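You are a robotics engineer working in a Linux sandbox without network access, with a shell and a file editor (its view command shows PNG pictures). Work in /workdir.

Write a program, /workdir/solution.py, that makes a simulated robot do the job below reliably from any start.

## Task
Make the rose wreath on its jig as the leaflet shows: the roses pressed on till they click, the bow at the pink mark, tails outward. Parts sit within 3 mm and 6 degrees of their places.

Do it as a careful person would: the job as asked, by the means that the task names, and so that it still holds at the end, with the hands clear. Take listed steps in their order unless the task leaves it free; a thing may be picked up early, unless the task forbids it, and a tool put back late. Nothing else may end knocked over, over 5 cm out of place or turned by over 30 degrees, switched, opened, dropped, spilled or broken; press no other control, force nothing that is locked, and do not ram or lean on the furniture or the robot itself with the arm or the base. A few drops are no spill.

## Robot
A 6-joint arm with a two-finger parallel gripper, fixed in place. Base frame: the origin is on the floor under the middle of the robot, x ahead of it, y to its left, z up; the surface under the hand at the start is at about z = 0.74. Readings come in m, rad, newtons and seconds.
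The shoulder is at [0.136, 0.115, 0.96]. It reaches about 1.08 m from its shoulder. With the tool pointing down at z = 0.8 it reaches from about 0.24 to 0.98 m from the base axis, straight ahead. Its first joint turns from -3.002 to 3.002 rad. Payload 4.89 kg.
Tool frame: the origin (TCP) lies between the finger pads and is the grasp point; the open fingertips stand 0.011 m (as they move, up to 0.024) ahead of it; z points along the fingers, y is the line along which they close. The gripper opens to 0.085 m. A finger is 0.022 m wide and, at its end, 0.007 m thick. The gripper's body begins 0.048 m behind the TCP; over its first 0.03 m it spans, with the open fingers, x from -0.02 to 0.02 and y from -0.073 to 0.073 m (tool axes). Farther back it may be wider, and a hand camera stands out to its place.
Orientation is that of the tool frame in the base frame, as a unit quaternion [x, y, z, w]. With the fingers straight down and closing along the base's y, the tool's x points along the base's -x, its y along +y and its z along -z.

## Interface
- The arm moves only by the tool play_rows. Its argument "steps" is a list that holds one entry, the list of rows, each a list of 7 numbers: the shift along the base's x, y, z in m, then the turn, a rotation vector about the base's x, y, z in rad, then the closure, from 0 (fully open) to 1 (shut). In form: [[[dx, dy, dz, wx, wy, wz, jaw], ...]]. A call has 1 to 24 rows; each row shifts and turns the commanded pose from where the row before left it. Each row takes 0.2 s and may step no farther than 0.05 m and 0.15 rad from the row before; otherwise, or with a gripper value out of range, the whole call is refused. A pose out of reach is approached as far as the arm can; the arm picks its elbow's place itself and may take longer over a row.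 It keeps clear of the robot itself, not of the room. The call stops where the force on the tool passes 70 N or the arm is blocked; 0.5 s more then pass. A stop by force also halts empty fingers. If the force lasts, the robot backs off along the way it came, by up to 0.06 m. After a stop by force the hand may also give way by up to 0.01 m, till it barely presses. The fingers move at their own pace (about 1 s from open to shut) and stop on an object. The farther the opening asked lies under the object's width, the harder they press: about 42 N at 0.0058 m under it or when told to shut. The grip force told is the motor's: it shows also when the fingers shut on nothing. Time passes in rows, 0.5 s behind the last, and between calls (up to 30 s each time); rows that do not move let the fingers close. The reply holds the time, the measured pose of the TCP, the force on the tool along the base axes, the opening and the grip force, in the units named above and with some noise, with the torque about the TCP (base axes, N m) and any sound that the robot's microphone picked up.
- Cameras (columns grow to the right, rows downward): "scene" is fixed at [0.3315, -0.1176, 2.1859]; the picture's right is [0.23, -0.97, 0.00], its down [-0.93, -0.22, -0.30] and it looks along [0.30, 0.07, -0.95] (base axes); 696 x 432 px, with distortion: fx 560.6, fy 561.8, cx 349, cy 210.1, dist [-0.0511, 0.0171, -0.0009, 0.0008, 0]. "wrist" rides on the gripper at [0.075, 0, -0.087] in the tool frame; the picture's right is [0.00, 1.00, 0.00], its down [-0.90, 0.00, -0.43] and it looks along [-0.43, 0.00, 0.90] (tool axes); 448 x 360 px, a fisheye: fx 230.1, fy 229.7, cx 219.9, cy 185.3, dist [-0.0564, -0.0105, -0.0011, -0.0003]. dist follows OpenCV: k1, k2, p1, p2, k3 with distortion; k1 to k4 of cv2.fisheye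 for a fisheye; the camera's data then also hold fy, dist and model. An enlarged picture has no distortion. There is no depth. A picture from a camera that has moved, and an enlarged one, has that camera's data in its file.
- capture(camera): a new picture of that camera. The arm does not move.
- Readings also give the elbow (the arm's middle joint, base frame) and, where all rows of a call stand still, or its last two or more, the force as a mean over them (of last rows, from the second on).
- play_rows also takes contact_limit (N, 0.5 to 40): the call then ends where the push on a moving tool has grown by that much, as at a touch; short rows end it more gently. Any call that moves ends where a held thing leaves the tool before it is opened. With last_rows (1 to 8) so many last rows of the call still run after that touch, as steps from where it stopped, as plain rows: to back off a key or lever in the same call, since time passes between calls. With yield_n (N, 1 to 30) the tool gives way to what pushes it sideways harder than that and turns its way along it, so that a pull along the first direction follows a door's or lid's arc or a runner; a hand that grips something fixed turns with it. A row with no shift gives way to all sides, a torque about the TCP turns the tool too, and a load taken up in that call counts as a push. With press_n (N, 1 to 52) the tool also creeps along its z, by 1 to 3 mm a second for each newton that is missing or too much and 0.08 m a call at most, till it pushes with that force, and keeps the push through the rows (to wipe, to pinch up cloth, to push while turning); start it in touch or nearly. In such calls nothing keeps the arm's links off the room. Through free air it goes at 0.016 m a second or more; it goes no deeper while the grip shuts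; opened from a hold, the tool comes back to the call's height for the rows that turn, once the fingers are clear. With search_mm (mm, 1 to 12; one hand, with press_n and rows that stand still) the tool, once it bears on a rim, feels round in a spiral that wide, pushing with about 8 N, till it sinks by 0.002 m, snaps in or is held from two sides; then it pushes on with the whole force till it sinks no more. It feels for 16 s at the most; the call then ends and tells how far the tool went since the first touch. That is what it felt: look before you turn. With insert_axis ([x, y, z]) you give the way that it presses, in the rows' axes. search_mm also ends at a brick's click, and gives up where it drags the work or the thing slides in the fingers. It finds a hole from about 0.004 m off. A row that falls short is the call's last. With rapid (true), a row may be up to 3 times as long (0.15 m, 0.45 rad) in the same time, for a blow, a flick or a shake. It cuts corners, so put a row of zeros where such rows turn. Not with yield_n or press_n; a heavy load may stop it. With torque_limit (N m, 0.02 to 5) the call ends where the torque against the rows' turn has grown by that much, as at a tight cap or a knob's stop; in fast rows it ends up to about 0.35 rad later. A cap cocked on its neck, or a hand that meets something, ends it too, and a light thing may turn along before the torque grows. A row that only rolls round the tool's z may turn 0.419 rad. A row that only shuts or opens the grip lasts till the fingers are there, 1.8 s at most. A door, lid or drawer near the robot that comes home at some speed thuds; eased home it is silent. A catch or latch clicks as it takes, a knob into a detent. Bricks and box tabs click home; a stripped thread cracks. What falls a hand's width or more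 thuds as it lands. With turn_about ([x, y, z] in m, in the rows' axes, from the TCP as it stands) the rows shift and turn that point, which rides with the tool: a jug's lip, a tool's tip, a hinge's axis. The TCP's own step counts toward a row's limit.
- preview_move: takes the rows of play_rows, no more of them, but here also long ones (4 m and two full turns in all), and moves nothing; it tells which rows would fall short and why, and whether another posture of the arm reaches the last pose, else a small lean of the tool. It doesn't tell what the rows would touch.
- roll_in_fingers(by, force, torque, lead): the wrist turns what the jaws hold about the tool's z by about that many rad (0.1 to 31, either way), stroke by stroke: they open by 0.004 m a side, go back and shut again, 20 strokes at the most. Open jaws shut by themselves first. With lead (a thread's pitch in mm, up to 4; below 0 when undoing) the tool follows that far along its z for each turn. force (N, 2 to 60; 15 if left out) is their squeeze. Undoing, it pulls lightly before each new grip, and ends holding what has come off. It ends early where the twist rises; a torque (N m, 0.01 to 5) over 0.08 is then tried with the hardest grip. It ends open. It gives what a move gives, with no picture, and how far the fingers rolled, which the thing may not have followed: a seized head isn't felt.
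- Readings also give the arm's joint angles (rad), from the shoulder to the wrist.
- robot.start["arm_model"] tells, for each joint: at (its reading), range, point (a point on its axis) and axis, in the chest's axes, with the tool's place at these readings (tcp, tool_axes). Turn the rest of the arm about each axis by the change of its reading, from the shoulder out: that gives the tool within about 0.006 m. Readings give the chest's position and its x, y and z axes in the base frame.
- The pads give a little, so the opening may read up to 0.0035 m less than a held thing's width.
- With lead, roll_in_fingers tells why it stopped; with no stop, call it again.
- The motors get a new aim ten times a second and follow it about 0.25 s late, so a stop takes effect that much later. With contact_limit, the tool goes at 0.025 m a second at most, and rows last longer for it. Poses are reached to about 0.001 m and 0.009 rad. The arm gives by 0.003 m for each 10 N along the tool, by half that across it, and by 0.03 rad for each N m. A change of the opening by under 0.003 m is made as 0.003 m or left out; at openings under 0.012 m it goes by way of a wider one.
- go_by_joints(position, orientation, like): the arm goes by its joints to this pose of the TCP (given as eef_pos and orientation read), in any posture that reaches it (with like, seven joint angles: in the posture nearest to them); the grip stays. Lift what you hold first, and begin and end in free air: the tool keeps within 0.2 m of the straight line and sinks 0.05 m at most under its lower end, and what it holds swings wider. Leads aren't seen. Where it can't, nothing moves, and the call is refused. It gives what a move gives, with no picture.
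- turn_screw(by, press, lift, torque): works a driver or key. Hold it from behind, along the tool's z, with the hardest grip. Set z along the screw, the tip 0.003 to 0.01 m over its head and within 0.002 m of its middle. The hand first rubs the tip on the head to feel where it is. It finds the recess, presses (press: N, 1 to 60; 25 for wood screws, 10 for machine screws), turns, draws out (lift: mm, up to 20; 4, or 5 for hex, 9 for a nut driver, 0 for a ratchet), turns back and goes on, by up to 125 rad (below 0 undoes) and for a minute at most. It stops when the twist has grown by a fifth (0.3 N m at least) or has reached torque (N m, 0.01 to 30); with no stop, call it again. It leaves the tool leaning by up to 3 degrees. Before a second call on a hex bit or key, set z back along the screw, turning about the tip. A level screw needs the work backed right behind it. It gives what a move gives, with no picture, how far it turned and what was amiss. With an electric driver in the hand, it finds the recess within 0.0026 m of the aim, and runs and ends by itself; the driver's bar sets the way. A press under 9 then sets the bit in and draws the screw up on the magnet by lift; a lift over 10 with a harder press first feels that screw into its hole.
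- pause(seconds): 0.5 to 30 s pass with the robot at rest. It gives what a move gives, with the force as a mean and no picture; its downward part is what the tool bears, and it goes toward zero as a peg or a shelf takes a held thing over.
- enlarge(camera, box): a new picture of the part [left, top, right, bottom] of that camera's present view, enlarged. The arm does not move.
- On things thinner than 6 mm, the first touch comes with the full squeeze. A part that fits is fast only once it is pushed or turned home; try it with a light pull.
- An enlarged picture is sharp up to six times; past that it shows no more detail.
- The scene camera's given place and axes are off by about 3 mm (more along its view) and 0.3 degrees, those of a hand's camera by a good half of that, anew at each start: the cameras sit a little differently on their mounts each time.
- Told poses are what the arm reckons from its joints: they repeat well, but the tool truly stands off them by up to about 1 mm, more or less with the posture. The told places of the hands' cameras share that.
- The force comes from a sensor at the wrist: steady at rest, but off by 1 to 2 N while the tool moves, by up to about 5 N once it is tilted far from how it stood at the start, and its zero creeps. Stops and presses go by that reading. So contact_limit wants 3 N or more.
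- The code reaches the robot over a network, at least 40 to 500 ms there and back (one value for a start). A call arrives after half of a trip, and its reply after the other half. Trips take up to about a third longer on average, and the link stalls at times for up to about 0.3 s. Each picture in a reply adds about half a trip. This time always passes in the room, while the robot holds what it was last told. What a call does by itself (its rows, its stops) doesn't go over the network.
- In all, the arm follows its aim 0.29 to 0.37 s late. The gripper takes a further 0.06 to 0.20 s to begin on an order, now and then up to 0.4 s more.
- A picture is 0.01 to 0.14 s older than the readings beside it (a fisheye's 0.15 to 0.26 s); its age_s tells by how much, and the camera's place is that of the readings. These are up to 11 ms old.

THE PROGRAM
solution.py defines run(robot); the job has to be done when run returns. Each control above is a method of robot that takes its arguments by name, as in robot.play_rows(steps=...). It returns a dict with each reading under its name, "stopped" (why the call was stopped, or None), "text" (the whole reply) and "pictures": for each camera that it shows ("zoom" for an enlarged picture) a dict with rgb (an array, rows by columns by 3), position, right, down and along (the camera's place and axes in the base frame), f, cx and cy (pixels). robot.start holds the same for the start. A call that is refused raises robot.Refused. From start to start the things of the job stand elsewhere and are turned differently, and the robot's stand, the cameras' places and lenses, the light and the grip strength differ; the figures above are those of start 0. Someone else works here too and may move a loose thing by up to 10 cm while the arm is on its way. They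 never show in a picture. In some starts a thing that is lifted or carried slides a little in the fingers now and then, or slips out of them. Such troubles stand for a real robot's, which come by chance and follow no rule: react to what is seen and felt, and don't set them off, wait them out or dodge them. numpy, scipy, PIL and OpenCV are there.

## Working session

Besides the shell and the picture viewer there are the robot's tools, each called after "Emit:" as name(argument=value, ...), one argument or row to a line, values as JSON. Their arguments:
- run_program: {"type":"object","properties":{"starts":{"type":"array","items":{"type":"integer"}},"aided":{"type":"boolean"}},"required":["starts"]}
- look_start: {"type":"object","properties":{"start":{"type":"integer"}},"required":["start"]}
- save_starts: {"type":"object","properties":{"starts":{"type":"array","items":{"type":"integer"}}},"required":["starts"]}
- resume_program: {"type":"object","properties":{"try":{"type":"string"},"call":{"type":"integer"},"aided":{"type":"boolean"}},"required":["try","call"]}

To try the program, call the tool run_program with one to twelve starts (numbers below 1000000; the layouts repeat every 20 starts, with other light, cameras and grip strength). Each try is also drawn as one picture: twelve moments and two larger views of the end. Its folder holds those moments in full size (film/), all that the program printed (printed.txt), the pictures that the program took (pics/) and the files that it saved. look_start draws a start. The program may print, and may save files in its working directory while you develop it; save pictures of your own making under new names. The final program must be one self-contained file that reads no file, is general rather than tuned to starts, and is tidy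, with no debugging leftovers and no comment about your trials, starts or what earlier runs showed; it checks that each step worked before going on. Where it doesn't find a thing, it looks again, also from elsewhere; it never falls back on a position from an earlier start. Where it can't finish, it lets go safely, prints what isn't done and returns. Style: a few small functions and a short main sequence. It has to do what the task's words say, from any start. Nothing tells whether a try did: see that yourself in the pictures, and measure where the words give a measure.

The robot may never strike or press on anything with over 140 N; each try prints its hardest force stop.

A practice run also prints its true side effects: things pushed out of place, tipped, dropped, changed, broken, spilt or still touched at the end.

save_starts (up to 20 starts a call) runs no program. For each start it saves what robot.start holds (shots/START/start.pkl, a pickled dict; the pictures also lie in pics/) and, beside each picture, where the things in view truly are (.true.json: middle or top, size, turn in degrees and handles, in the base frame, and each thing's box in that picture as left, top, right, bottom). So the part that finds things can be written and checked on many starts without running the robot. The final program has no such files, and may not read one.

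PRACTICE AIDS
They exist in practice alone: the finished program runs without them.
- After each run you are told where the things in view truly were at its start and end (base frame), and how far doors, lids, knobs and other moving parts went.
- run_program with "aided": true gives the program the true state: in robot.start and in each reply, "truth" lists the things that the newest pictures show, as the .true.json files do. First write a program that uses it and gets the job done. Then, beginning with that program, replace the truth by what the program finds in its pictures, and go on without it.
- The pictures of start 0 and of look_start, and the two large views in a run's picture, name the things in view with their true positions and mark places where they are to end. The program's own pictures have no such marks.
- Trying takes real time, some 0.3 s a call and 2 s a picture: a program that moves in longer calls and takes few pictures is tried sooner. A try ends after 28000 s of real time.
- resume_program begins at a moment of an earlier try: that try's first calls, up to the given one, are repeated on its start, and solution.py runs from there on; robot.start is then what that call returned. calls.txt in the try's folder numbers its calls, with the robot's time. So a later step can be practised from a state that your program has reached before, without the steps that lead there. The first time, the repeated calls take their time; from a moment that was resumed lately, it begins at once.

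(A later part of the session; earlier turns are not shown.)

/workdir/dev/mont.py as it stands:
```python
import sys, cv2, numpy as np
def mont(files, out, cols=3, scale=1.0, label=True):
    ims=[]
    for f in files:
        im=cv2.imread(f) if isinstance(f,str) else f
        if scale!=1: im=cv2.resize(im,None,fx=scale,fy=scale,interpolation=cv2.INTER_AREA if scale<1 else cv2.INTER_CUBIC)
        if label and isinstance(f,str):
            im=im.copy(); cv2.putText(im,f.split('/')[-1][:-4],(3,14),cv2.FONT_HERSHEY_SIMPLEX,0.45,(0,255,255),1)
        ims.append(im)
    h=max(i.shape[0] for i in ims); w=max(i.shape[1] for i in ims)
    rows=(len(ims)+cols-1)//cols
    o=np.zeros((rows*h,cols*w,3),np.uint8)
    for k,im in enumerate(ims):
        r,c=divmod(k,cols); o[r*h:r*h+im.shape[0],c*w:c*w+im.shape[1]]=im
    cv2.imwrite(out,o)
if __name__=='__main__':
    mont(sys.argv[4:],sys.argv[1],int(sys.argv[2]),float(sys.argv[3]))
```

```bash
cd /workdir && cat src/40_parts.py src/50_table.py
```

```text
# ---------------------------------------------------------------- the parts

RING_RADIUS, ARC_TOP, COLLAR_TOP = 0.088, 0.022, 0.012
TAN, DARK, CRIMSON, RED = (0.5, 3, 0), (-1, 0, 0), ((0, 2, -2), (-0.4, 0, 0)), (0, 1, -0.5)
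DARK_GREEN = (0, -3, 0), (-0.8, 0, 0)
GREEN, BROWN, CREAM = ((0, -4, 0), (0.5, 0, -1.2)), ((-0.8, 4, 2), (-0.5, 0, -1.2)), ((0.7, -7, 0), (0.5, 0, -1.2))


def millimetres(*rows):
    return np.array(rows) / 1000


def mirrored(points, axis):
    return points - 2 * np.outer(points @ axis, axis)


def arc_lumps(spread, outer, inner):
    """The three lined holes of an arc; its origin is under the middle one, x points outward."""
    lumps = []
    for angle, radii in ((-spread, (outer, inner)), (0, (0.006, 0.0032)), (spread, (outer, inner))):
        centre = polar(RING_RADIUS, angle, 0.0225) - RING_RADIUS * X
        lumps += [Lump(lathe((radius, 0), centre=centre), tone, True) for radius, tone in zip(radii, (TAN, DARK))]
    return lumps


def collar_lumps():
    """Five leaves round a hub; x points along a leaf."""
    edge = millimetres((11.2, 6, 2.6), (15.3, 10.4, 3.8), (27.3, 12.8, 5.3), (37.9, 7.7, 5.2), (44.3, 0, 4.3))
    leaf = np.vstack([edge, mirrored(edge, Y)])
    return [Lump(apply(turn(Z, k * 2 * np.pi / 5), leaf), GREEN) for k in range(5)] + [
        Lump(lathe((0.0108, 0), (0.0108, COLLAR_TOP)), GREEN)]


def rose_lumps():
    """The bloom and the calyx that it stands on."""
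    return [Lump(lathe(*millimetres((12, 9), (17, 16), (21.5, 23), (26, 31.2), (17.3, 41.3))), CRIMSON),
            Lump(lathe(*millimetres((11.5, 0), (12, 8))), DARK_GREEN)]


def stem_lumps():
    """A pick's stem and shoulder; its origin is where the two meet."""
    return [Lump(lathe(*millimetres((1.7, -19), (3, -17), (3, 0))), BROWN),
            Lump(lathe(*millimetres((7.4, 0), (7.4, 10))), BROWN)]


def berry_lumps():
    head = lathe(*millimetres((14.1, 15.5), (15.7, 21), (15.1, 29), (10.9, 35), (4, 39.9)))
    return stem_lumps() + [Lump(head, RED)]


def bow_lumps():
    """The knot, and on each side a loop and the two points of a tail; x points along the tails."""
    knot = millimetres((10.9, 4.7, 14.8), (7.9, 7.7, 14.8), (7.9, 4.7, 11.8), (10.9, 4.7, 26.5), (7.9, 7.7, 26.5),
                       (7.9, 4.7, 29.5))
    loop = millimetres((6.9, 7, 21.3), (14, 25.7, 13.6), (14, 25.7, 28.1), (16.1, 32.6, 14.5), (16.1, 32.6, 27.2),
                       (16.1, 34.6, 20.7), (0, 37.8, 20.7))
    knot, loop = (np.vstack([half, mirrored(half, X)]) for half in (knot, loop))
    outer = millimetres((10, 8.4, 18.2), (10, 3.9, 18.2), (48.1, 19.8, 11.8), (57.2, 32.9, 10.3))
    inner = millimetres((10, -0.7, 18.2), (10, 3.9, 18.2), (48.1, 19.8, 11.8), (56.9, 14.2, 10.3))
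    sides = [points for side in (loop, outer, inner) for points in (side, mirrored(side, Y))]
    return stem_lumps() + [Lump(points, CREAM) for points in (np.vstack([knot, mirrored(knot, Y)]), *sides)]


@dataclass
class Hold:
    """A way to pinch a part: at a frame of the part whose y is the line of closing and whose z is up."""
    frame: np.ndarray
    width: float
    depth: float                # how far the fingertips should go past the frame
    leans: range                # the hand's leans about the line of closing that hold, in degrees
    fitting: tuple = (0,)       # those with which the part can be put in its place, the best first
    floor: float = 0.002        # how far the fingertips stay above the table


@dataclass
class Kind:
    """A kind of part. Its origin is the point that sits on its seat, with z up."""
    name: str
    lumps: list
    colour: str
    patch: list                 # convex shapes that cover its colour on the table's map
    rests: list                 # how it lies on the table about that patch's origin, the handiest first
    holds: list
    plunge: float               # how far it goes down from meeting its seat's rim to sitting
    alike: int                  # in how many turns about z it looks the same
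    size: float                 # the radius of a picture that shows it
    perches: list = field(default_factory=list)     # other ways in which it may be found


def arc_kind(name, spread, outer, inner, length, plunge):
    ends = np.linspace(-length, length, 7)
    patch = [polar(RING_RADIUS + np.array([-0.021, 0.021] * 2), np.repeat(span, 2)) - RING_RADIUS * X
             for span in zip(ends, ends[1:])]
    holds = [Hold(shift(0, 0, 0.018) @ turn(Z, yaw), 0.0391, 0.013, range(-45, 46, 15)) for yaw in (-np.pi / 2, np.pi / 2)]
    return Kind(name, arc_lumps(spread, outer, inner), "green", patch, [np.eye(4)], holds, plunge, 1, 0.11)


def spun(height, *how, **more):
    """Holds from all round on a round part."""
    return [Hold(shift(0, 0, height) @ turn(Z, k * np.pi / 12), *how, **more) for k in range(24)]


def lying(height, degrees, point):
    """A part tilted about its y, with a point of it at a height over the patch's origin."""
    return shift(0, 0, height) @ turn(Y, np.radians(degrees)) @ shift(-np.array(point))


DOWELLED_ARC = arc_kind("dowelled arc", np.pi / 8, 0.0063, 0.0034, 0.59, 0.015)
PLAIN_ARC = arc_kind("plain arc", np.pi / 4, 0.0072, 0.0045, 0.98, 0.034)
COLLAR = Kind("leaf collar", collar_lumps(), "green", [lathe((0.034, 0))], [np.eye(4)],
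              spun(0.012, 0.0206, 0.0055, range(-48, 49, 12), floor=0.0065), 0.023, 5, 0.065)
ROSE = Kind("rose", rose_lumps(), "red", [lathe((0.025, 0))], [np.eye(4)],
            spun(0.026, 0.0492, 0.011, range(-135, 136, 15)), 0.011, 24, 0.055)
BERRY = Kind("berry pick", berry_lumps(), "red", [lathe((0.015, 0))], [lying(0.0157, 90, (0, 0, 0.026))],
             spun(0.024, 0.031, 0.011, range(-150, 151, 15), (45, 60, 30)), 0.019, 24, 0.06,
             [lying(height, tilt, (0, 0, 0.026)) for height, tilt in ((0.017, 70), (0.022, 95), (0.018, 130))])
BOW = Kind("bow", bow_lumps(), "cream", [lathe((0.028, 0))], [lying(0.0176, 28, (0, 0, 0)) @ shift(-0.018, 0, -0.0096)],
           [Hold(shift(0, 0, 0.026) @ turn(Z, yaw), 0.022, 0.007, range(-45, 46, 15)) for yaw in (-np.pi / 2, np.pi / 2)],
           0.019, 1, 0.075, [shift(-0.01, 0, 0.028)])


# ---------------------------------------------------------------- what lies on the table

def find_leaflet(picture):
    """The pose of the middle of the leaflet's lower edge."""
    card = [Lump(np.array([rise * LEAFLET_RISE + side * LEAFLET_HALF * Y for rise in (0, 0.6) for side in (-1, 1)]),
                 (0.5, -3, -1))]
    guesses = [shift(LEAFLET_FOOT) @ turn(Z, yaw) for yaw in np.linspace(-0.08, 0.08, 9)]
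    pose = search([picture], card, guesses, (0.03, 0.08), 0.003)[0]
    return refine([picture], card, pose, (0.01, 0.01, 1e-4, 1e-4, 1e-4, 0.1), (0.004, 0.003, 0.002))


class Table:
    """A map of the table's top: for each colour, the cells where a thing of that colour was last seen."""

    STEP = 0.002
    SEEN_AT = {"green": 0.013, "red": 0.024, "brown": 0.024, "cream": 0.03}
    TOPS = {"green": 0.024, "red": 0.043, "brown": 0.029, "cream": 0.058}

    def __init__(self, leaflets):
        self.leaflets = leaflets
        self.cells = grid(shift(np.mean(TABLE_X), 0, TABLE), (np.ptp(TABLE_X) / 2, TABLE_Y[1]), self.STEP)
        self.layers = {colour: np.zeros(self.cells.shape[:2], np.uint8) for colour in self.TOPS}
        self.built = np.array([[0, 0, JIG_TOP, JIG_RADIUS]])

    def sees(self, picture, points):
        """Which points a picture shows with the bare table behind them."""
        under = points + (points - picture.eye) * (points[..., 2:] - TABLE) / (picture.eye[2] - points[..., 2:])
        seen = picture.shows(points) & (np.hypot(under[..., 0], under[..., 1]) > JIG_RADIUS + 0.008)
        seen &= (under[..., 0] > TABLE_X[0]) & (under[..., 0] < TABLE_X[1]) & (abs(under[..., 1]) < TABLE_Y[1] + 0.01)
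        seen &= np.hypot(points[..., 0], points[..., 1]) > JIG_RADIUS + 0.004
        for share in (0, 0.05, 0.1, 0.2, 0.4):
            seen[seen] = leaflet_gap(under[seen] + share * (picture.eye - under[seen]), self.leaflets) > 0.003
        return seen

    def update(self, picture):
        for colour, height in self.SEEN_AT.items():
            points = self.cells + height * Z
            seen = self.sees(picture, points)
            if seen.sum() < 500:
                continue
            tones = picture.sample(points, cv2.GaussianBlur(picture.tones, (0, 0), 0.8))
            _, red, yellow = np.moveaxis(tones - np.median(tones[seen], 0), -1, 0)
            if colour == "cream":
                level = np.uint8(np.clip(128 + 400 * red * (seen & (abs(red) < 0.2)), 0, 255))
                found = (red - (cv2.medianBlur(level, 51) - 128.0) / 400 < -0.045) & (red > -0.25) & (abs(points[..., 1]) < 0.51)
            else:
                found = {"green": red < -0.28, "red": red - yellow > 0.4, "brown": (red > 0.09) & (yellow > 0.13)}[colour]
            speck = 3 if colour in ("green", "red") else 5
            found = cv2.morphologyEx(np.uint8(found & seen), cv2.MORPH_OPEN, np.ones((speck, speck)))
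            self.layers[colour][seen] = found[seen]

    def painted(self, shapes, margin, cells=None):
        """Which cells lie under any of the convex shapes, or within margin of one."""
        cells = self.cells if cells is None else cells
        mask = np.zeros(cells.shape[:2], np.uint8)
        for points in shapes:
            corners = np.int32(np.round((points - cells[0, 0])[:, 1::-1] / self.STEP))
            cv2.fillConvexPoly(mask, cv2.convexHull(corners), 1)
        return cv2.dilate(mask, ring_kernel(0, margin, self.STEP)) > 0

    def patches(self, kind):
        """Poses on the table where the map shows a patch like this kind's, the likeliest first."""
        cells = grid(np.eye(4), 0.11, self.STEP)
        yaws = np.arange(60 if len(kind.patch) > 1 else 1) * np.pi / 30
        scores = []
        for yaw in yaws:
            inner, outer = (self.painted(apply(turn(Z, yaw), kind.patch), margin, cells) for margin in (0, 0.016))
            mould = cv2.GaussianBlur(np.float32((inner - 0.5 * (outer & ~inner)) / inner.sum()), (0, 0), 2)
            scores.append(cv2.filter2D(self.layers[kind.colour], cv2.CV_32F, mould, borderType=cv2.BORDER_CONSTANT))
        best, patches = np.max(scores, 0), []
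        while best.max() > 0.25 and len(patches) < 8:
            i, j = np.unravel_index(best.argmax(), best.shape)
            patches.append(shift(self.cells[i, j]) @ turn(Z, yaws[np.argmax([score[i, j] for score in scores])]))
            best[self.painted(apply(patches[-1], kind.patch), 0.008)] = 0
        return patches

    def remove(self, kind, pose):
        shapes = kind.patch if len(kind.patch) > 1 else [lump.points for lump in kind.lumps]
        under = self.painted([apply(pose, points) for points in shapes], 0.009)
        for colour in (kind.colour, "cream"):
            self.layers[colour][under] = 0

    def posts(self):
        """All that stands on the table, as upright cylinders (x, y, top, radius)."""
        posts = [self.built]
        for colour, top in self.TOPS.items():
            places = self.cells[::3, ::3][self.layers[colour][::3, ::3] > 0]
            posts.append(np.c_[places + top * Z, np.full(len(places), 0.003)])
        return np.vstack(posts)


def survey(arm, table):
    """Looks the whole table over."""
    stations = [(0.14, 0.34), (-0.24, 0.34), (-0.22, 0), (-0.24, -0.34), (0.14, -0.34)]
    for x, y in stations if arm.tool[1, 3] > 0 else stations[::-1]:
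        table.update(arm.view(np.array([x, y, TABLE]), 0.28, 0.42))


def match(pictures, kind, patch):
    """The pose in which a part near a patch best fits the pictures, and how well it does."""
    guesses = []
    for rest in kind.rests + kind.perches:
        if len(kind.patch) > 1:
            yaws = np.linspace(-0.15, 0.15, 11)
        else:
            period = 2 * np.pi / (kind.alike if rest[2, 2] > 0.999 else 1)
            yaws = np.arange(0, period, 0.105)
        guesses += [patch @ turn(Z, yaw) @ rest for yaw in yaws]
    guesses = search(pictures[:1], kind.lumps, guesses, 0.014, 0.002)[:16]
    guesses = search(pictures, kind.lumps, guesses, 0.003)[:4]
    poses = [refine(pictures, kind.lumps, pose, (0.01, 0.01, 0.003, 0.05, 0.05, 0.1)) for pose in guesses]
    return max(((pose, agreement(pictures, kind.lumps, pose)) for pose in poses), key=lambda option: option[1])


def look_round(arm, point, radius):
    """Pictures of a point from above and from two sides."""
    away = heading(point - arm.base[:3, 3])
    sights = [-Z] + [polar(np.sin(0.55), away + aside, -np.cos(0.55)) for aside in (-1, 1)]
    return [arm.view(point, radius, want=sight) for sight in sights]
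```

```bash
cd /workdir && cat dev/lib.py dev/rec.py dev/e4.py dev/t16.py
```

```text
import glob,pickle,sys,json
sys.path.insert(0,'/workdir/dev')
from mont import mont
for _f in sorted(glob.glob('/workdir/src/[1-8]*.py')): exec(compile(open(_f).read(),_f,'exec'))
np.set_printoptions(suppress=True,linewidth=200,precision=4)
def recs(run):
    R=pickle.load(open(glob.glob(f'/workdir/runs/{run}/REC.pkl')[0],'rb'))
    for k,v in R.items():
        if isinstance(v,list) and v and isinstance(v[0],dict) and 'data' in v[0]:
            out=[]
            for d in v:
                p=Picture(dict(d['data'],rgb=cv2.imdecode(d['data']['rgb'],1)),d['pose']); p.tool=d['tool']; p.info=d; out.append(p)
            R[k]=out
    return R
def bgr(p):
    a=p.rgb if hasattr(p,'rgb') else p
    if a.ndim==2: a=np.dstack([a]*3)
    return np.ascontiguousarray(np.clip(a,0,255).astype(np.uint8)[...,::-1])
def dots(im,uv,col=(0,255,255),r=1):
    for u in np.reshape(uv,(-1,2)): cv2.circle(im,(int(round(u[0]*16)),int(round(u[1]*16))),r*16,col,-1,cv2.LINE_AA,4)
    return im

def calib(run):
    """recs with the mount calibration applied"""
    import os
    R=recs(run)
    m,j=fit_mount(R['mark']); J=inverse(j)
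    for k,v in R.items():
        if isinstance(v,list) and v and isinstance(v[0],Picture):
            out=[]
            for p in v:
                q=Picture(p.data,J@p.pose@m); q.tool=J@p.tool; q.info=dict(p.info)
                if 'centre' in q.info: q.info['centre']=apply(J,q.info['centre'])
                out.append(q)
            R[k]=out
    R['to_jig']=J@R['to_jig']; R['mount']=m
    for t in R['truth']: t['c']=apply(R['to_jig'],t['centre']); t['a']=np.radians(t['yaw'])+heading(R['to_jig'][:3,0])
    return R
S7=(2,4,5,6,9,10,15,17,18,19)
def load7():
    D=pickle.load(open('/tmp/D7.pkl','rb'))
    for R in D.values():
        for k,v in R.items():
            if isinstance(v,list) and isinstance(v[0],dict) and 'pose' in v[0]:
                out=[]
                for d in v:
                    p=Picture(d['data'],d['pose']); p.tool=d['tool']; p.info=d['info']; p.opening=FULL_OPENING; out.append(p)
                R[k]=out
    return D
def draw(p,lumps,pose,gain=None,col=(0,255,255)):
    a=p.rgb*(gain or min(3,130/np.median(p.rgb[...,0])))
    im=bgr(a); pl=outline(p,lumps,pose)[0]
    for u in p.project(pl):
        x,y=int(round(u[0])),int(round(u[1]))
        if 0<=x<im.shape[1] and 0<=y<im.shape[0]: im[y,x]=col; im[y,max(x-1,0)]=col
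    return im

import pickle
REC={}
def keep(k,pic,**kw):
    ok,buf=cv2.imencode('.png',pic.data['rgb'])
    REC.setdefault(k,[]).append(dict(data=dict(pic.data,rgb=buf),pose=pic.pose,tool=getattr(pic,'tool',None),**kw))
def dump(): pickle.dump(REC,open('REC.pkl','wb'))

LUMPS={'dowelled boxwood arc':arc_lumps(np.pi/8,0.0063,0.0034),'plain boxwood arc':arc_lumps(np.pi/4,0.0072,0.0045),'leaf collar':collar_lumps(),'rose head':rose_lumps(),'berry pick':berry_lumps(),'bow pick':bow_lumps()}
np.set_printoptions(suppress=True,linewidth=200,precision=1)
K=np.array([1000]*3+[57.3]*3)
def say(arm,what):
    r=arm.reading
    print('  %-10s t %.0f tcp'%(what,r['t']),arm.tool[:3,3]*1000,'F',arm.force,'open %.1f grip %.0f'%(r['opening']*1000,r['finger_force']),r['stopped'] or '',r.get('sound') or '')
def truth(arm,name):
    T=arm.robot.capture(camera='scene')['truth']
    return [dict(t,c=apply(arm.to_jig,t['centre']),a=np.radians(t['yaw'])+heading(arm.to_jig[:3,0])) for t in T if t['name']==name]
def locate(arm,name,t):
    L=LUMPS[name]; c=t['c']
    pics=[arm.view(c,0.12 if 'arc' in name else 0.065)]
    sl=[.01,.01,1e-4,1e-4,1e-4,0.2]
    if 'pick' in name:
        a=heading(c-arm.base[:3,3]); sl=[.01,.01,.01,.1,.1,.1]
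        for d in (-0.9,0.9): pics.append(arm.view(c,0.065,want=polar(np.sin(0.6),a+d,-np.cos(0.6))))
    B=shift(*c[:2],TABLE)
    if 'arc' in name: H=[B@turn(Z,t['a']+d)@shift(0.0147,0,0) for d in np.arange(-2,3)*0.035]
    if 'collar' in name: H=[B@turn(Z,d) for d in np.arange(12)*np.pi/30]
    if 'rose' in name: H=[B]; sl[5]=1e-4
    if 'berry' in name: H=[shift(c)@turn(Z,d)@turn(Y,np.radians(t['tilt']))@shift(0,0,-0.009) for d in np.arange(48)*np.pi/24]
    if 'bow' in name: H=[shift(c)@turn(Z,t['a']-np.pi/2)@turn(Y,np.radians(t['tilt']))@shift(-0.0197,0,-0.0053)]
    P=max((refine(pics,L,P,sl) for P in search(pics,L,H,0.009)[:3]),key=lambda P:agreement(pics,L,P))
    print(name,P[:3,3]*1000,'agree %.2f'%agreement(pics,L,P))
    return P
def inhand(arm,name,held,tag):
    L=LUMPS[name]; P=arm.tool@held
    p=arm.look(apply(P,[0,0,0.015]),0.085 if 'arc' in name else 0.05)
    sl=[.003]*3+[.05]*3
    Q=refine([p],L,P,sl)
    print('  inhand',tag,'%.2f -> %.2f'%(agreement([p],L,P),agreement([p],L,Q)),np.r_[arm.tool[:3,:3].T@difference(P,Q)[:3],arm.tool[:3,:3].T@difference(P,Q)[3:]]*K)
    keep('hand '+name,p,P=P,Q=Q,opening=p.opening,tag=tag)
    return Q
def job(arm,name,t,targets,grasps,width,lift,press=0):
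    P=locate(arm,name,t)
    opts=[]
    for G in grasps:
        g=P@G
        if arm.gap(g,width+0.014,floor=0.735)<0.005: continue
        for T in targets:
            if arm.gap(T@G,width,floor=0.735)>0.01: opts.append((abs(solve(arm.base,g)[5])+abs(solve(arm.base,T@G)[5]),G,T))
    if not opts: print('no grasp'); return
    _,G,T=min(opts,key=lambda o:o[0]); g=P@G
    arm.grip(min(width+0.016,FULL_OPENING))
    arm.travel(shift(0,0,0.05)@g@shift(0,0,-0.03),floor=0.8,rest=0); arm.line(g@shift(0,0,-0.03),rest=2); arm.settle(g@shift(0,0,-0.03))
    arm.line(g,pace=0.003,contact_limit=6,rest=0); say(arm,'down')
    arm.grip(0); arm.follow([],rest=3); say(arm,'shut')
    held=inverse(arm.tool)@P
    if 'pick' in name or True: held[1,3]=0
    inhand(arm,name,held,'table')
    arm.line(shift(0,0,0.025)@arm.aim,pace=0.005); arm.line(shift(0,0,0.08)@arm.aim,rest=2); say(arm,'lifted')
    inhand(arm,name,held,'lifted')
    goal=T@inverse(held)
    arm.travel(shift(0,0,0.1)@goal,floor=0.86); 
    arm.line(shift(0,0,lift+0.012)@goal,rest=2); Q=inhand(arm,name,held,'over')
    arm.line(shift(0,0,lift+0.003)@goal,rest=2); arm.settle(shift(0,0,lift+0.003)@goal,held[:3,3]); say(arm,'over')
    arm.line(shift(0,0,-0.002)@goal,pace=0.0012,contact_limit=6); say(arm,'in'); print('   left %.1f'%((arm.tool[2,3]-goal[2,3])*1000),arm.reading['text'][-200:].replace('\n',' ') if name=='rose head' else '')
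    if press:
        arm.follow([],rest=8,press_n=press); say(arm,'press'); print('   left %.1f'%((arm.tool[2,3]-goal[2,3])*1000),arm.reading['text'].replace('\n',' '))
    elif arm.tool[2,3]-goal[2,3]>0.003:
        arm.follow([],rest=4,press_n=10,search_mm=4,insert_axis=[0,0,-1]); say(arm,'search'); print('   left %.1f'%((arm.tool[2,3]-goal[2,3])*1000),arm.reading['text'].replace('\n',' '))
    arm.aim=arm.tool
    inhand(arm,name,held,'in')
    arm.grip(min(width+0.014,FULL_OPENING)); say(arm,'open')
    arm.line(arm.aim@shift(0,0,-0.04),pace=0.01); arm.line(shift(0,0,0.08)@arm.aim)
    arm.grip(FULL_OPENING)
    p=arm.view(T[:3,3],0.1 if 'arc' in name else 0.06); keep('placed '+name,p,T=T)
    Q=refine([p],LUMPS[name],T,[.003]*3+[.05]*3); print('  placed %.2f'%agreement([p],LUMPS[name],Q),difference(T,Q)*K)
def run(robot):
  try:
    arm=Arm(robot); find_jig(arm); calibrate(arm); REC['to_jig']=arm.to_jig; REC['mount']=arm.mount
    keep('jig',arm.view(np.array([0,0,JIG_TOP]),0.12))
    def loose(name): return [t for t in truth(arm,name) if np.hypot(*t['c'][:2])>0.13]
    ring=lambda a,z: turn(Z,a)@shift(RING_RADIUS,0,JIG_TOP+z)
    steps=[]
    AG=[hand_pose([0,0,0.026],y) for y in (np.pi/2,-np.pi/2)]
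    for a in (np.pi/2,-np.pi/2): steps.append(('dowelled boxwood arc',[ring(a,0)],AG,0.044,0.015,0))
    for a in (0,np.pi): steps.append(('plain boxwood arc',[ring(a,0)],AG,0.044,0.035,0))
    for a in (1,-1,3,-3): steps.append(('leaf collar',[shift(polar(RING_RADIUS,a*np.pi/4,JIG_TOP+ARC_TOP))@turn(Z,-np.pi/2+k*2*np.pi/5) for k in range(5)],[hand_pose([0,0,0.030],k*np.pi/5) for k in range(10)],0.021,0.024,0))
    for a in (1,-1,3,-3): steps.append(('rose head',[shift(polar(RING_RADIUS,a*np.pi/4,JIG_TOP+ARC_TOP+COLLAR_TOP))@turn(Z,k*np.pi/6) for k in range(12)],[hand_pose([0,0,0.036],k*np.pi/6) for k in range(12)],0.05,0.012,30))
    for a in (1,-1): steps.append(('berry pick',[ring(a*np.pi/2,ARC_TOP)],[shift(0,0,0.026)@hand_pose([0,0,0],np.pi,-np.pi/4)@turn(Z,0)@shift(0,0,-0.015)],0.031,0.02,0))
    steps[-1][2][:]=steps[-2][2][:]=[shift(0,0,0.026)@turn(Z,np.pi)@hand_pose([0,0,0],0,np.pi/4)@shift(0,0,-0.015)]
    for k in (-1,-2): steps[k][1][:]=[steps[k][1][0]@turn(Z,np.pi)]; steps[k][2][:]=[shift(0,0,0.026)@hand_pose([0,0,0],np.pi,np.pi/4)@turn(Z,0)@shift(0,0,-0.015)]
    steps=steps[:12]
    steps.append(('bow pick',[ring(np.pi,ARC_TOP)],[hand_pose([0,0,0.043],y) for y in (np.pi/2,-np.pi/2)],0.022,0.02,0))
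    for name,targets,grasps,width,lift,press in steps:
        try:
            arm.travel(hand_pose([-0.15,0,1.1],0)); ts=loose(name)
            if not ts: print('none',name); continue
            job(arm,name,min(ts,key=lambda t:np.linalg.norm(t['c']-arm.base[:3,3])),targets,grasps,width,lift,press)
        except Trouble as e: print(name,e)
    keep('end',arm.view(np.array([0,0,0.79]),0.15,0.3))
  finally: dump()
exec(open('/workdir/dev/lib.py').read())
import time
D=load7(); ims=[]; bad=[]
KN={'dowelled boxwood arc':DOWELLED_ARC,'plain boxwood arc':PLAIN_ARC,'leaf collar':COLLAR,'rose head':ROSE,'berry pick':BERRY,'bow pick':BOW}
for s,R in D.items():
    T=Table([find_leaflet(R['leaflet'][0])])
    for p in R['survey']: T.update(p)
    line=[]; im=np.zeros(T.cells.shape,np.uint8)+40
    for c,col in (('brown',(0,140,255)),('cream',(255,255,255)),('green',(0,200,0)),('red',(0,0,255))): im[T.layers[c]>0]=col
    ims.append(np.ascontiguousarray(im[::-1,::-1]))
    for n,k in KN.items():
        t0=time.time(); C=T.patches(k); m=3 if 'pick' in n else 1
        out=[]
        for i in range(0,len(R[n]),m):
            pics=R[n][i:i+m]; c=pics[0].info['centre']
            if s==6 and k is BOW: pics=pics[:1]
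            if 'arc' in n: T.update(pics[0]); C=T.patches(k)
            if not C: out.append('none'); continue
            d=[np.linalg.norm(P[:2,3]-c[:2]) for P in C]; j=int(np.argmin(d))
            P,sc=match(pics,k,C[j])
            out.append('#%d %.2f t%.0f'%(j,sc,np.degrees(np.arccos(P[2,2]))))
            if sc<0.7: bad.append(draw(pics[0],k.lumps,P))
            T.remove(k,P)
        line.append(n[:4]+'(%d) '%len(C)+', '.join(out))
    print(s,' | '.join(line),flush=True)
mont([ims[k] for k in (2,5,8)],'/tmp/a.png',3,0.95); mont(bad[:8],'/tmp/b.png',4,0.8)
```

```bash
cd /workdir && ls /tmp/D7.pkl /tmp/a.png /tmp/b.png; cat dev/e3.py dev/t5.py dev/mont.py
```

```text
/tmp/D7.pkl
/tmp/a.png
/tmp/b.png
def run(robot):
  try:
    arm=Arm(robot); find_jig(arm); REC['to_jig']=arm.to_jig
    M=MARK.mean(0)+[0,0,JIG_TOP]
    for yaw,z,back in ((0,0.95,0.0),(1.57,0.95,0.0),(-1.57,0.95,0),(-2.0,0.82,0.03),(2.0,0.82,0.03),(0,0.82,0.03)):
        goal=hand_pose([*M[:2],z],yaw)@shift(-back,0,0)
        arm.travel(goal,floor=0.79)
        keep('mark',arm.look(M,0.04))
    arm.grip(0); arm.follow([],rest=2)
    keep('finger',arm.look(apply(arm.tool,FINGER_EDGE),0.022)); arm.grip(FULL_OPENING)
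    keep('leaflet',arm.view(np.array([0.22,0,0.8]),0.33,0.4,unit(np.array([0.5,0,-0.8]))))
    for x,y in ((0.14,0.34),(-0.24,0.34),(-0.22,0),(-0.24,-0.34),(0.14,-0.34)):
        keep('survey',arm.view(np.array([x,y,TABLE]),0.28,0.42))
    T=arm.reading['truth']; REC['truth']=T
    for t in sorted(T,key=lambda t:-wrap(heading(apply(arm.to_jig,t['centre']))+0.001)%(2*np.pi)):
        c=apply(arm.to_jig,t['centre'])
        if t['name'] in ('leaflet',) or 'block' in t['name']: continue
        try:
            keep(t['name'],arm.view(c,0.12 if 'arc' in t['name'] else 0.065),centre=c,truth=t)
            if 'pick' in t['name']:
                a=heading(c-arm.base[:3,3])
                for d in (-0.9,0.9): keep(t['name'],arm.view(c,0.065,want=polar(np.sin(0.6),a+d,-np.cos(0.6))),centre=c,truth=t)
        except Trouble as e: print(t['name'],c,e)
  finally: dump()
exec(open('/workdir/dev/lib.py').read())
# colour statistics of the parts relative to the table
D={s:calib(f'007_start{s}') for s in S7}
pickle.dump({s:{k:([dict(data=p.data,pose=p.pose,tool=p.tool,info={a:b for a,b in p.info.items() if a!='data'}) for p in v] if isinstance(v,list) and isinstance(v[0],Picture) else v) for k,v in R.items()} for s,R in D.items()},open('/tmp/D7.pkl','wb'))
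cols={'table':(160,160,160),'rose head':(200,0,200),'berry pick':(0,0,255),'bow pick':(255,255,0),'leaf collar':(0,255,0),'plain boxwood arc':(0,120,0),'block':(0,140,255),'jig':(0,255,255)}
im=np.zeros((800,800,3),np.uint8); im2=im.copy()
rng=np.random.default_rng(0)
for s,R in D.items():
    for p in R['survey']:
        sm=cv2.GaussianBlur(p.rgb,(0,0),1)
        L=np.log(sm+8)
        G=grid(shift(0,0,TABLE),(0.4,0.5),0.01); v=p.sample(G,L); ok=v[...,0]>3
        tab=np.median(np.stack([v[...,0]-v[...,1],v[...,1]-v[...,2]],-1)[ok],0)
        if p is R['survey'][0]: print(s,tab)
        def put(name,pts):
            uv=p.project(pts); k=(uv>5).all(1)&(uv[:,0]<440)&(uv[:,1]<310)
            if not k.any(): return
            v=p.sample(pts[k][None],L)[0]
            a,b=v[:,0]-v[:,1]-tab[0],v[:,1]-v[:,2]-tab[1]
            for x,y,l in zip(a,b,v[:,1]):
                cv2.circle(im,(int(250+x*300),int(450-y*400)),1,cols[name],-1)
                cv2.circle(im2,(int(400+(x-y)*400),int(800-(l-2)*200)),1,cols[name],-1)
        P=np.c_[rng.uniform(-0.42,0.15,200),rng.uniform(-.5,.5,200),np.full(200,TABLE)]
        C=np.array([t['c'] for t in R['truth']]+[[0,0,0]])
        P=P[(np.linalg.norm(P[:,None,:2]-C[None,:,:2],axis=-1).min(1)>0.11)&(np.hypot(P[:,0],P[:,1])>0.15)&(P[:,1]<0.35)]
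        put('table',P)
        put('jig',polar(0.11,rng.uniform(0,6.3,10),JIG_TOP))
        for t in R['truth']:
            n=t['name']; c=t['c']
            if n=='rose head': put(n,c+polar(rng.uniform(0,.017,15),rng.uniform(0,6.3,15),0.008))
            if n=='leaf collar': put(n,c+polar(rng.uniform(.018,.022,8),rng.uniform(0,6.3,8),0.0))
            if n=='plain boxwood arc': put(n,c+polar(0.012,t['a'],0.01)+polar(rng.uniform(.009,.016,10),rng.uniform(0,6.3,10),0.0))
            if n=='berry pick': put(n,c+polar(rng.uniform(0,.02,15),rng.uniform(0,6.3,15),0.0))
            if 'block' in n: put('block',c+polar(rng.uniform(0.008,.018,15),rng.uniform(0,6.3,15),0.014))
            if n=='bow pick' and s!=6:
                T=shift(c)@turn(Z,t['a'])
                put(n,apply(T,np.c_[rng.uniform(0.012,0.022,30),rng.uniform(-.03,.03,30),np.full(30,0.018)]))
mont([im,im2],'/tmp/a.png',2)
import sys, cv2, numpy as np
def mont(files, out, cols=3, scale=1.0, label=True):
    ims=[]
    for f in files:
        im=cv2.imread(f) if isinstance(f,str) else f
        if scale!=1: im=cv2.resize(im,None,fx=scale,fy=scale,interpolation=cv2.INTER_AREA if scale<1 else cv2.INTER_CUBIC)
        if label and isinstance(f,str):
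            im=im.copy(); cv2.putText(im,f.split('/')[-1][:-4],(3,14),cv2.FONT_HERSHEY_SIMPLEX,0.45,(0,255,255),1)
        ims.append(im)
    h=max(i.shape[0] for i in ims); w=max(i.shape[1] for i in ims)
    rows=(len(ims)+cols-1)//cols
    o=np.zeros((rows*h,cols*w,3),np.uint8)
    for k,im in enumerate(ims):
        r,c=divmod(k,cols); o[r*h:r*h+im.shape[0],c*w:c*w+im.shape[1]]=im
    cv2.imwrite(out,o)
if __name__=='__main__':
    mont(sys.argv[4:],sys.argv[1],int(sys.argv[2]),float(sys.argv[3]))
```

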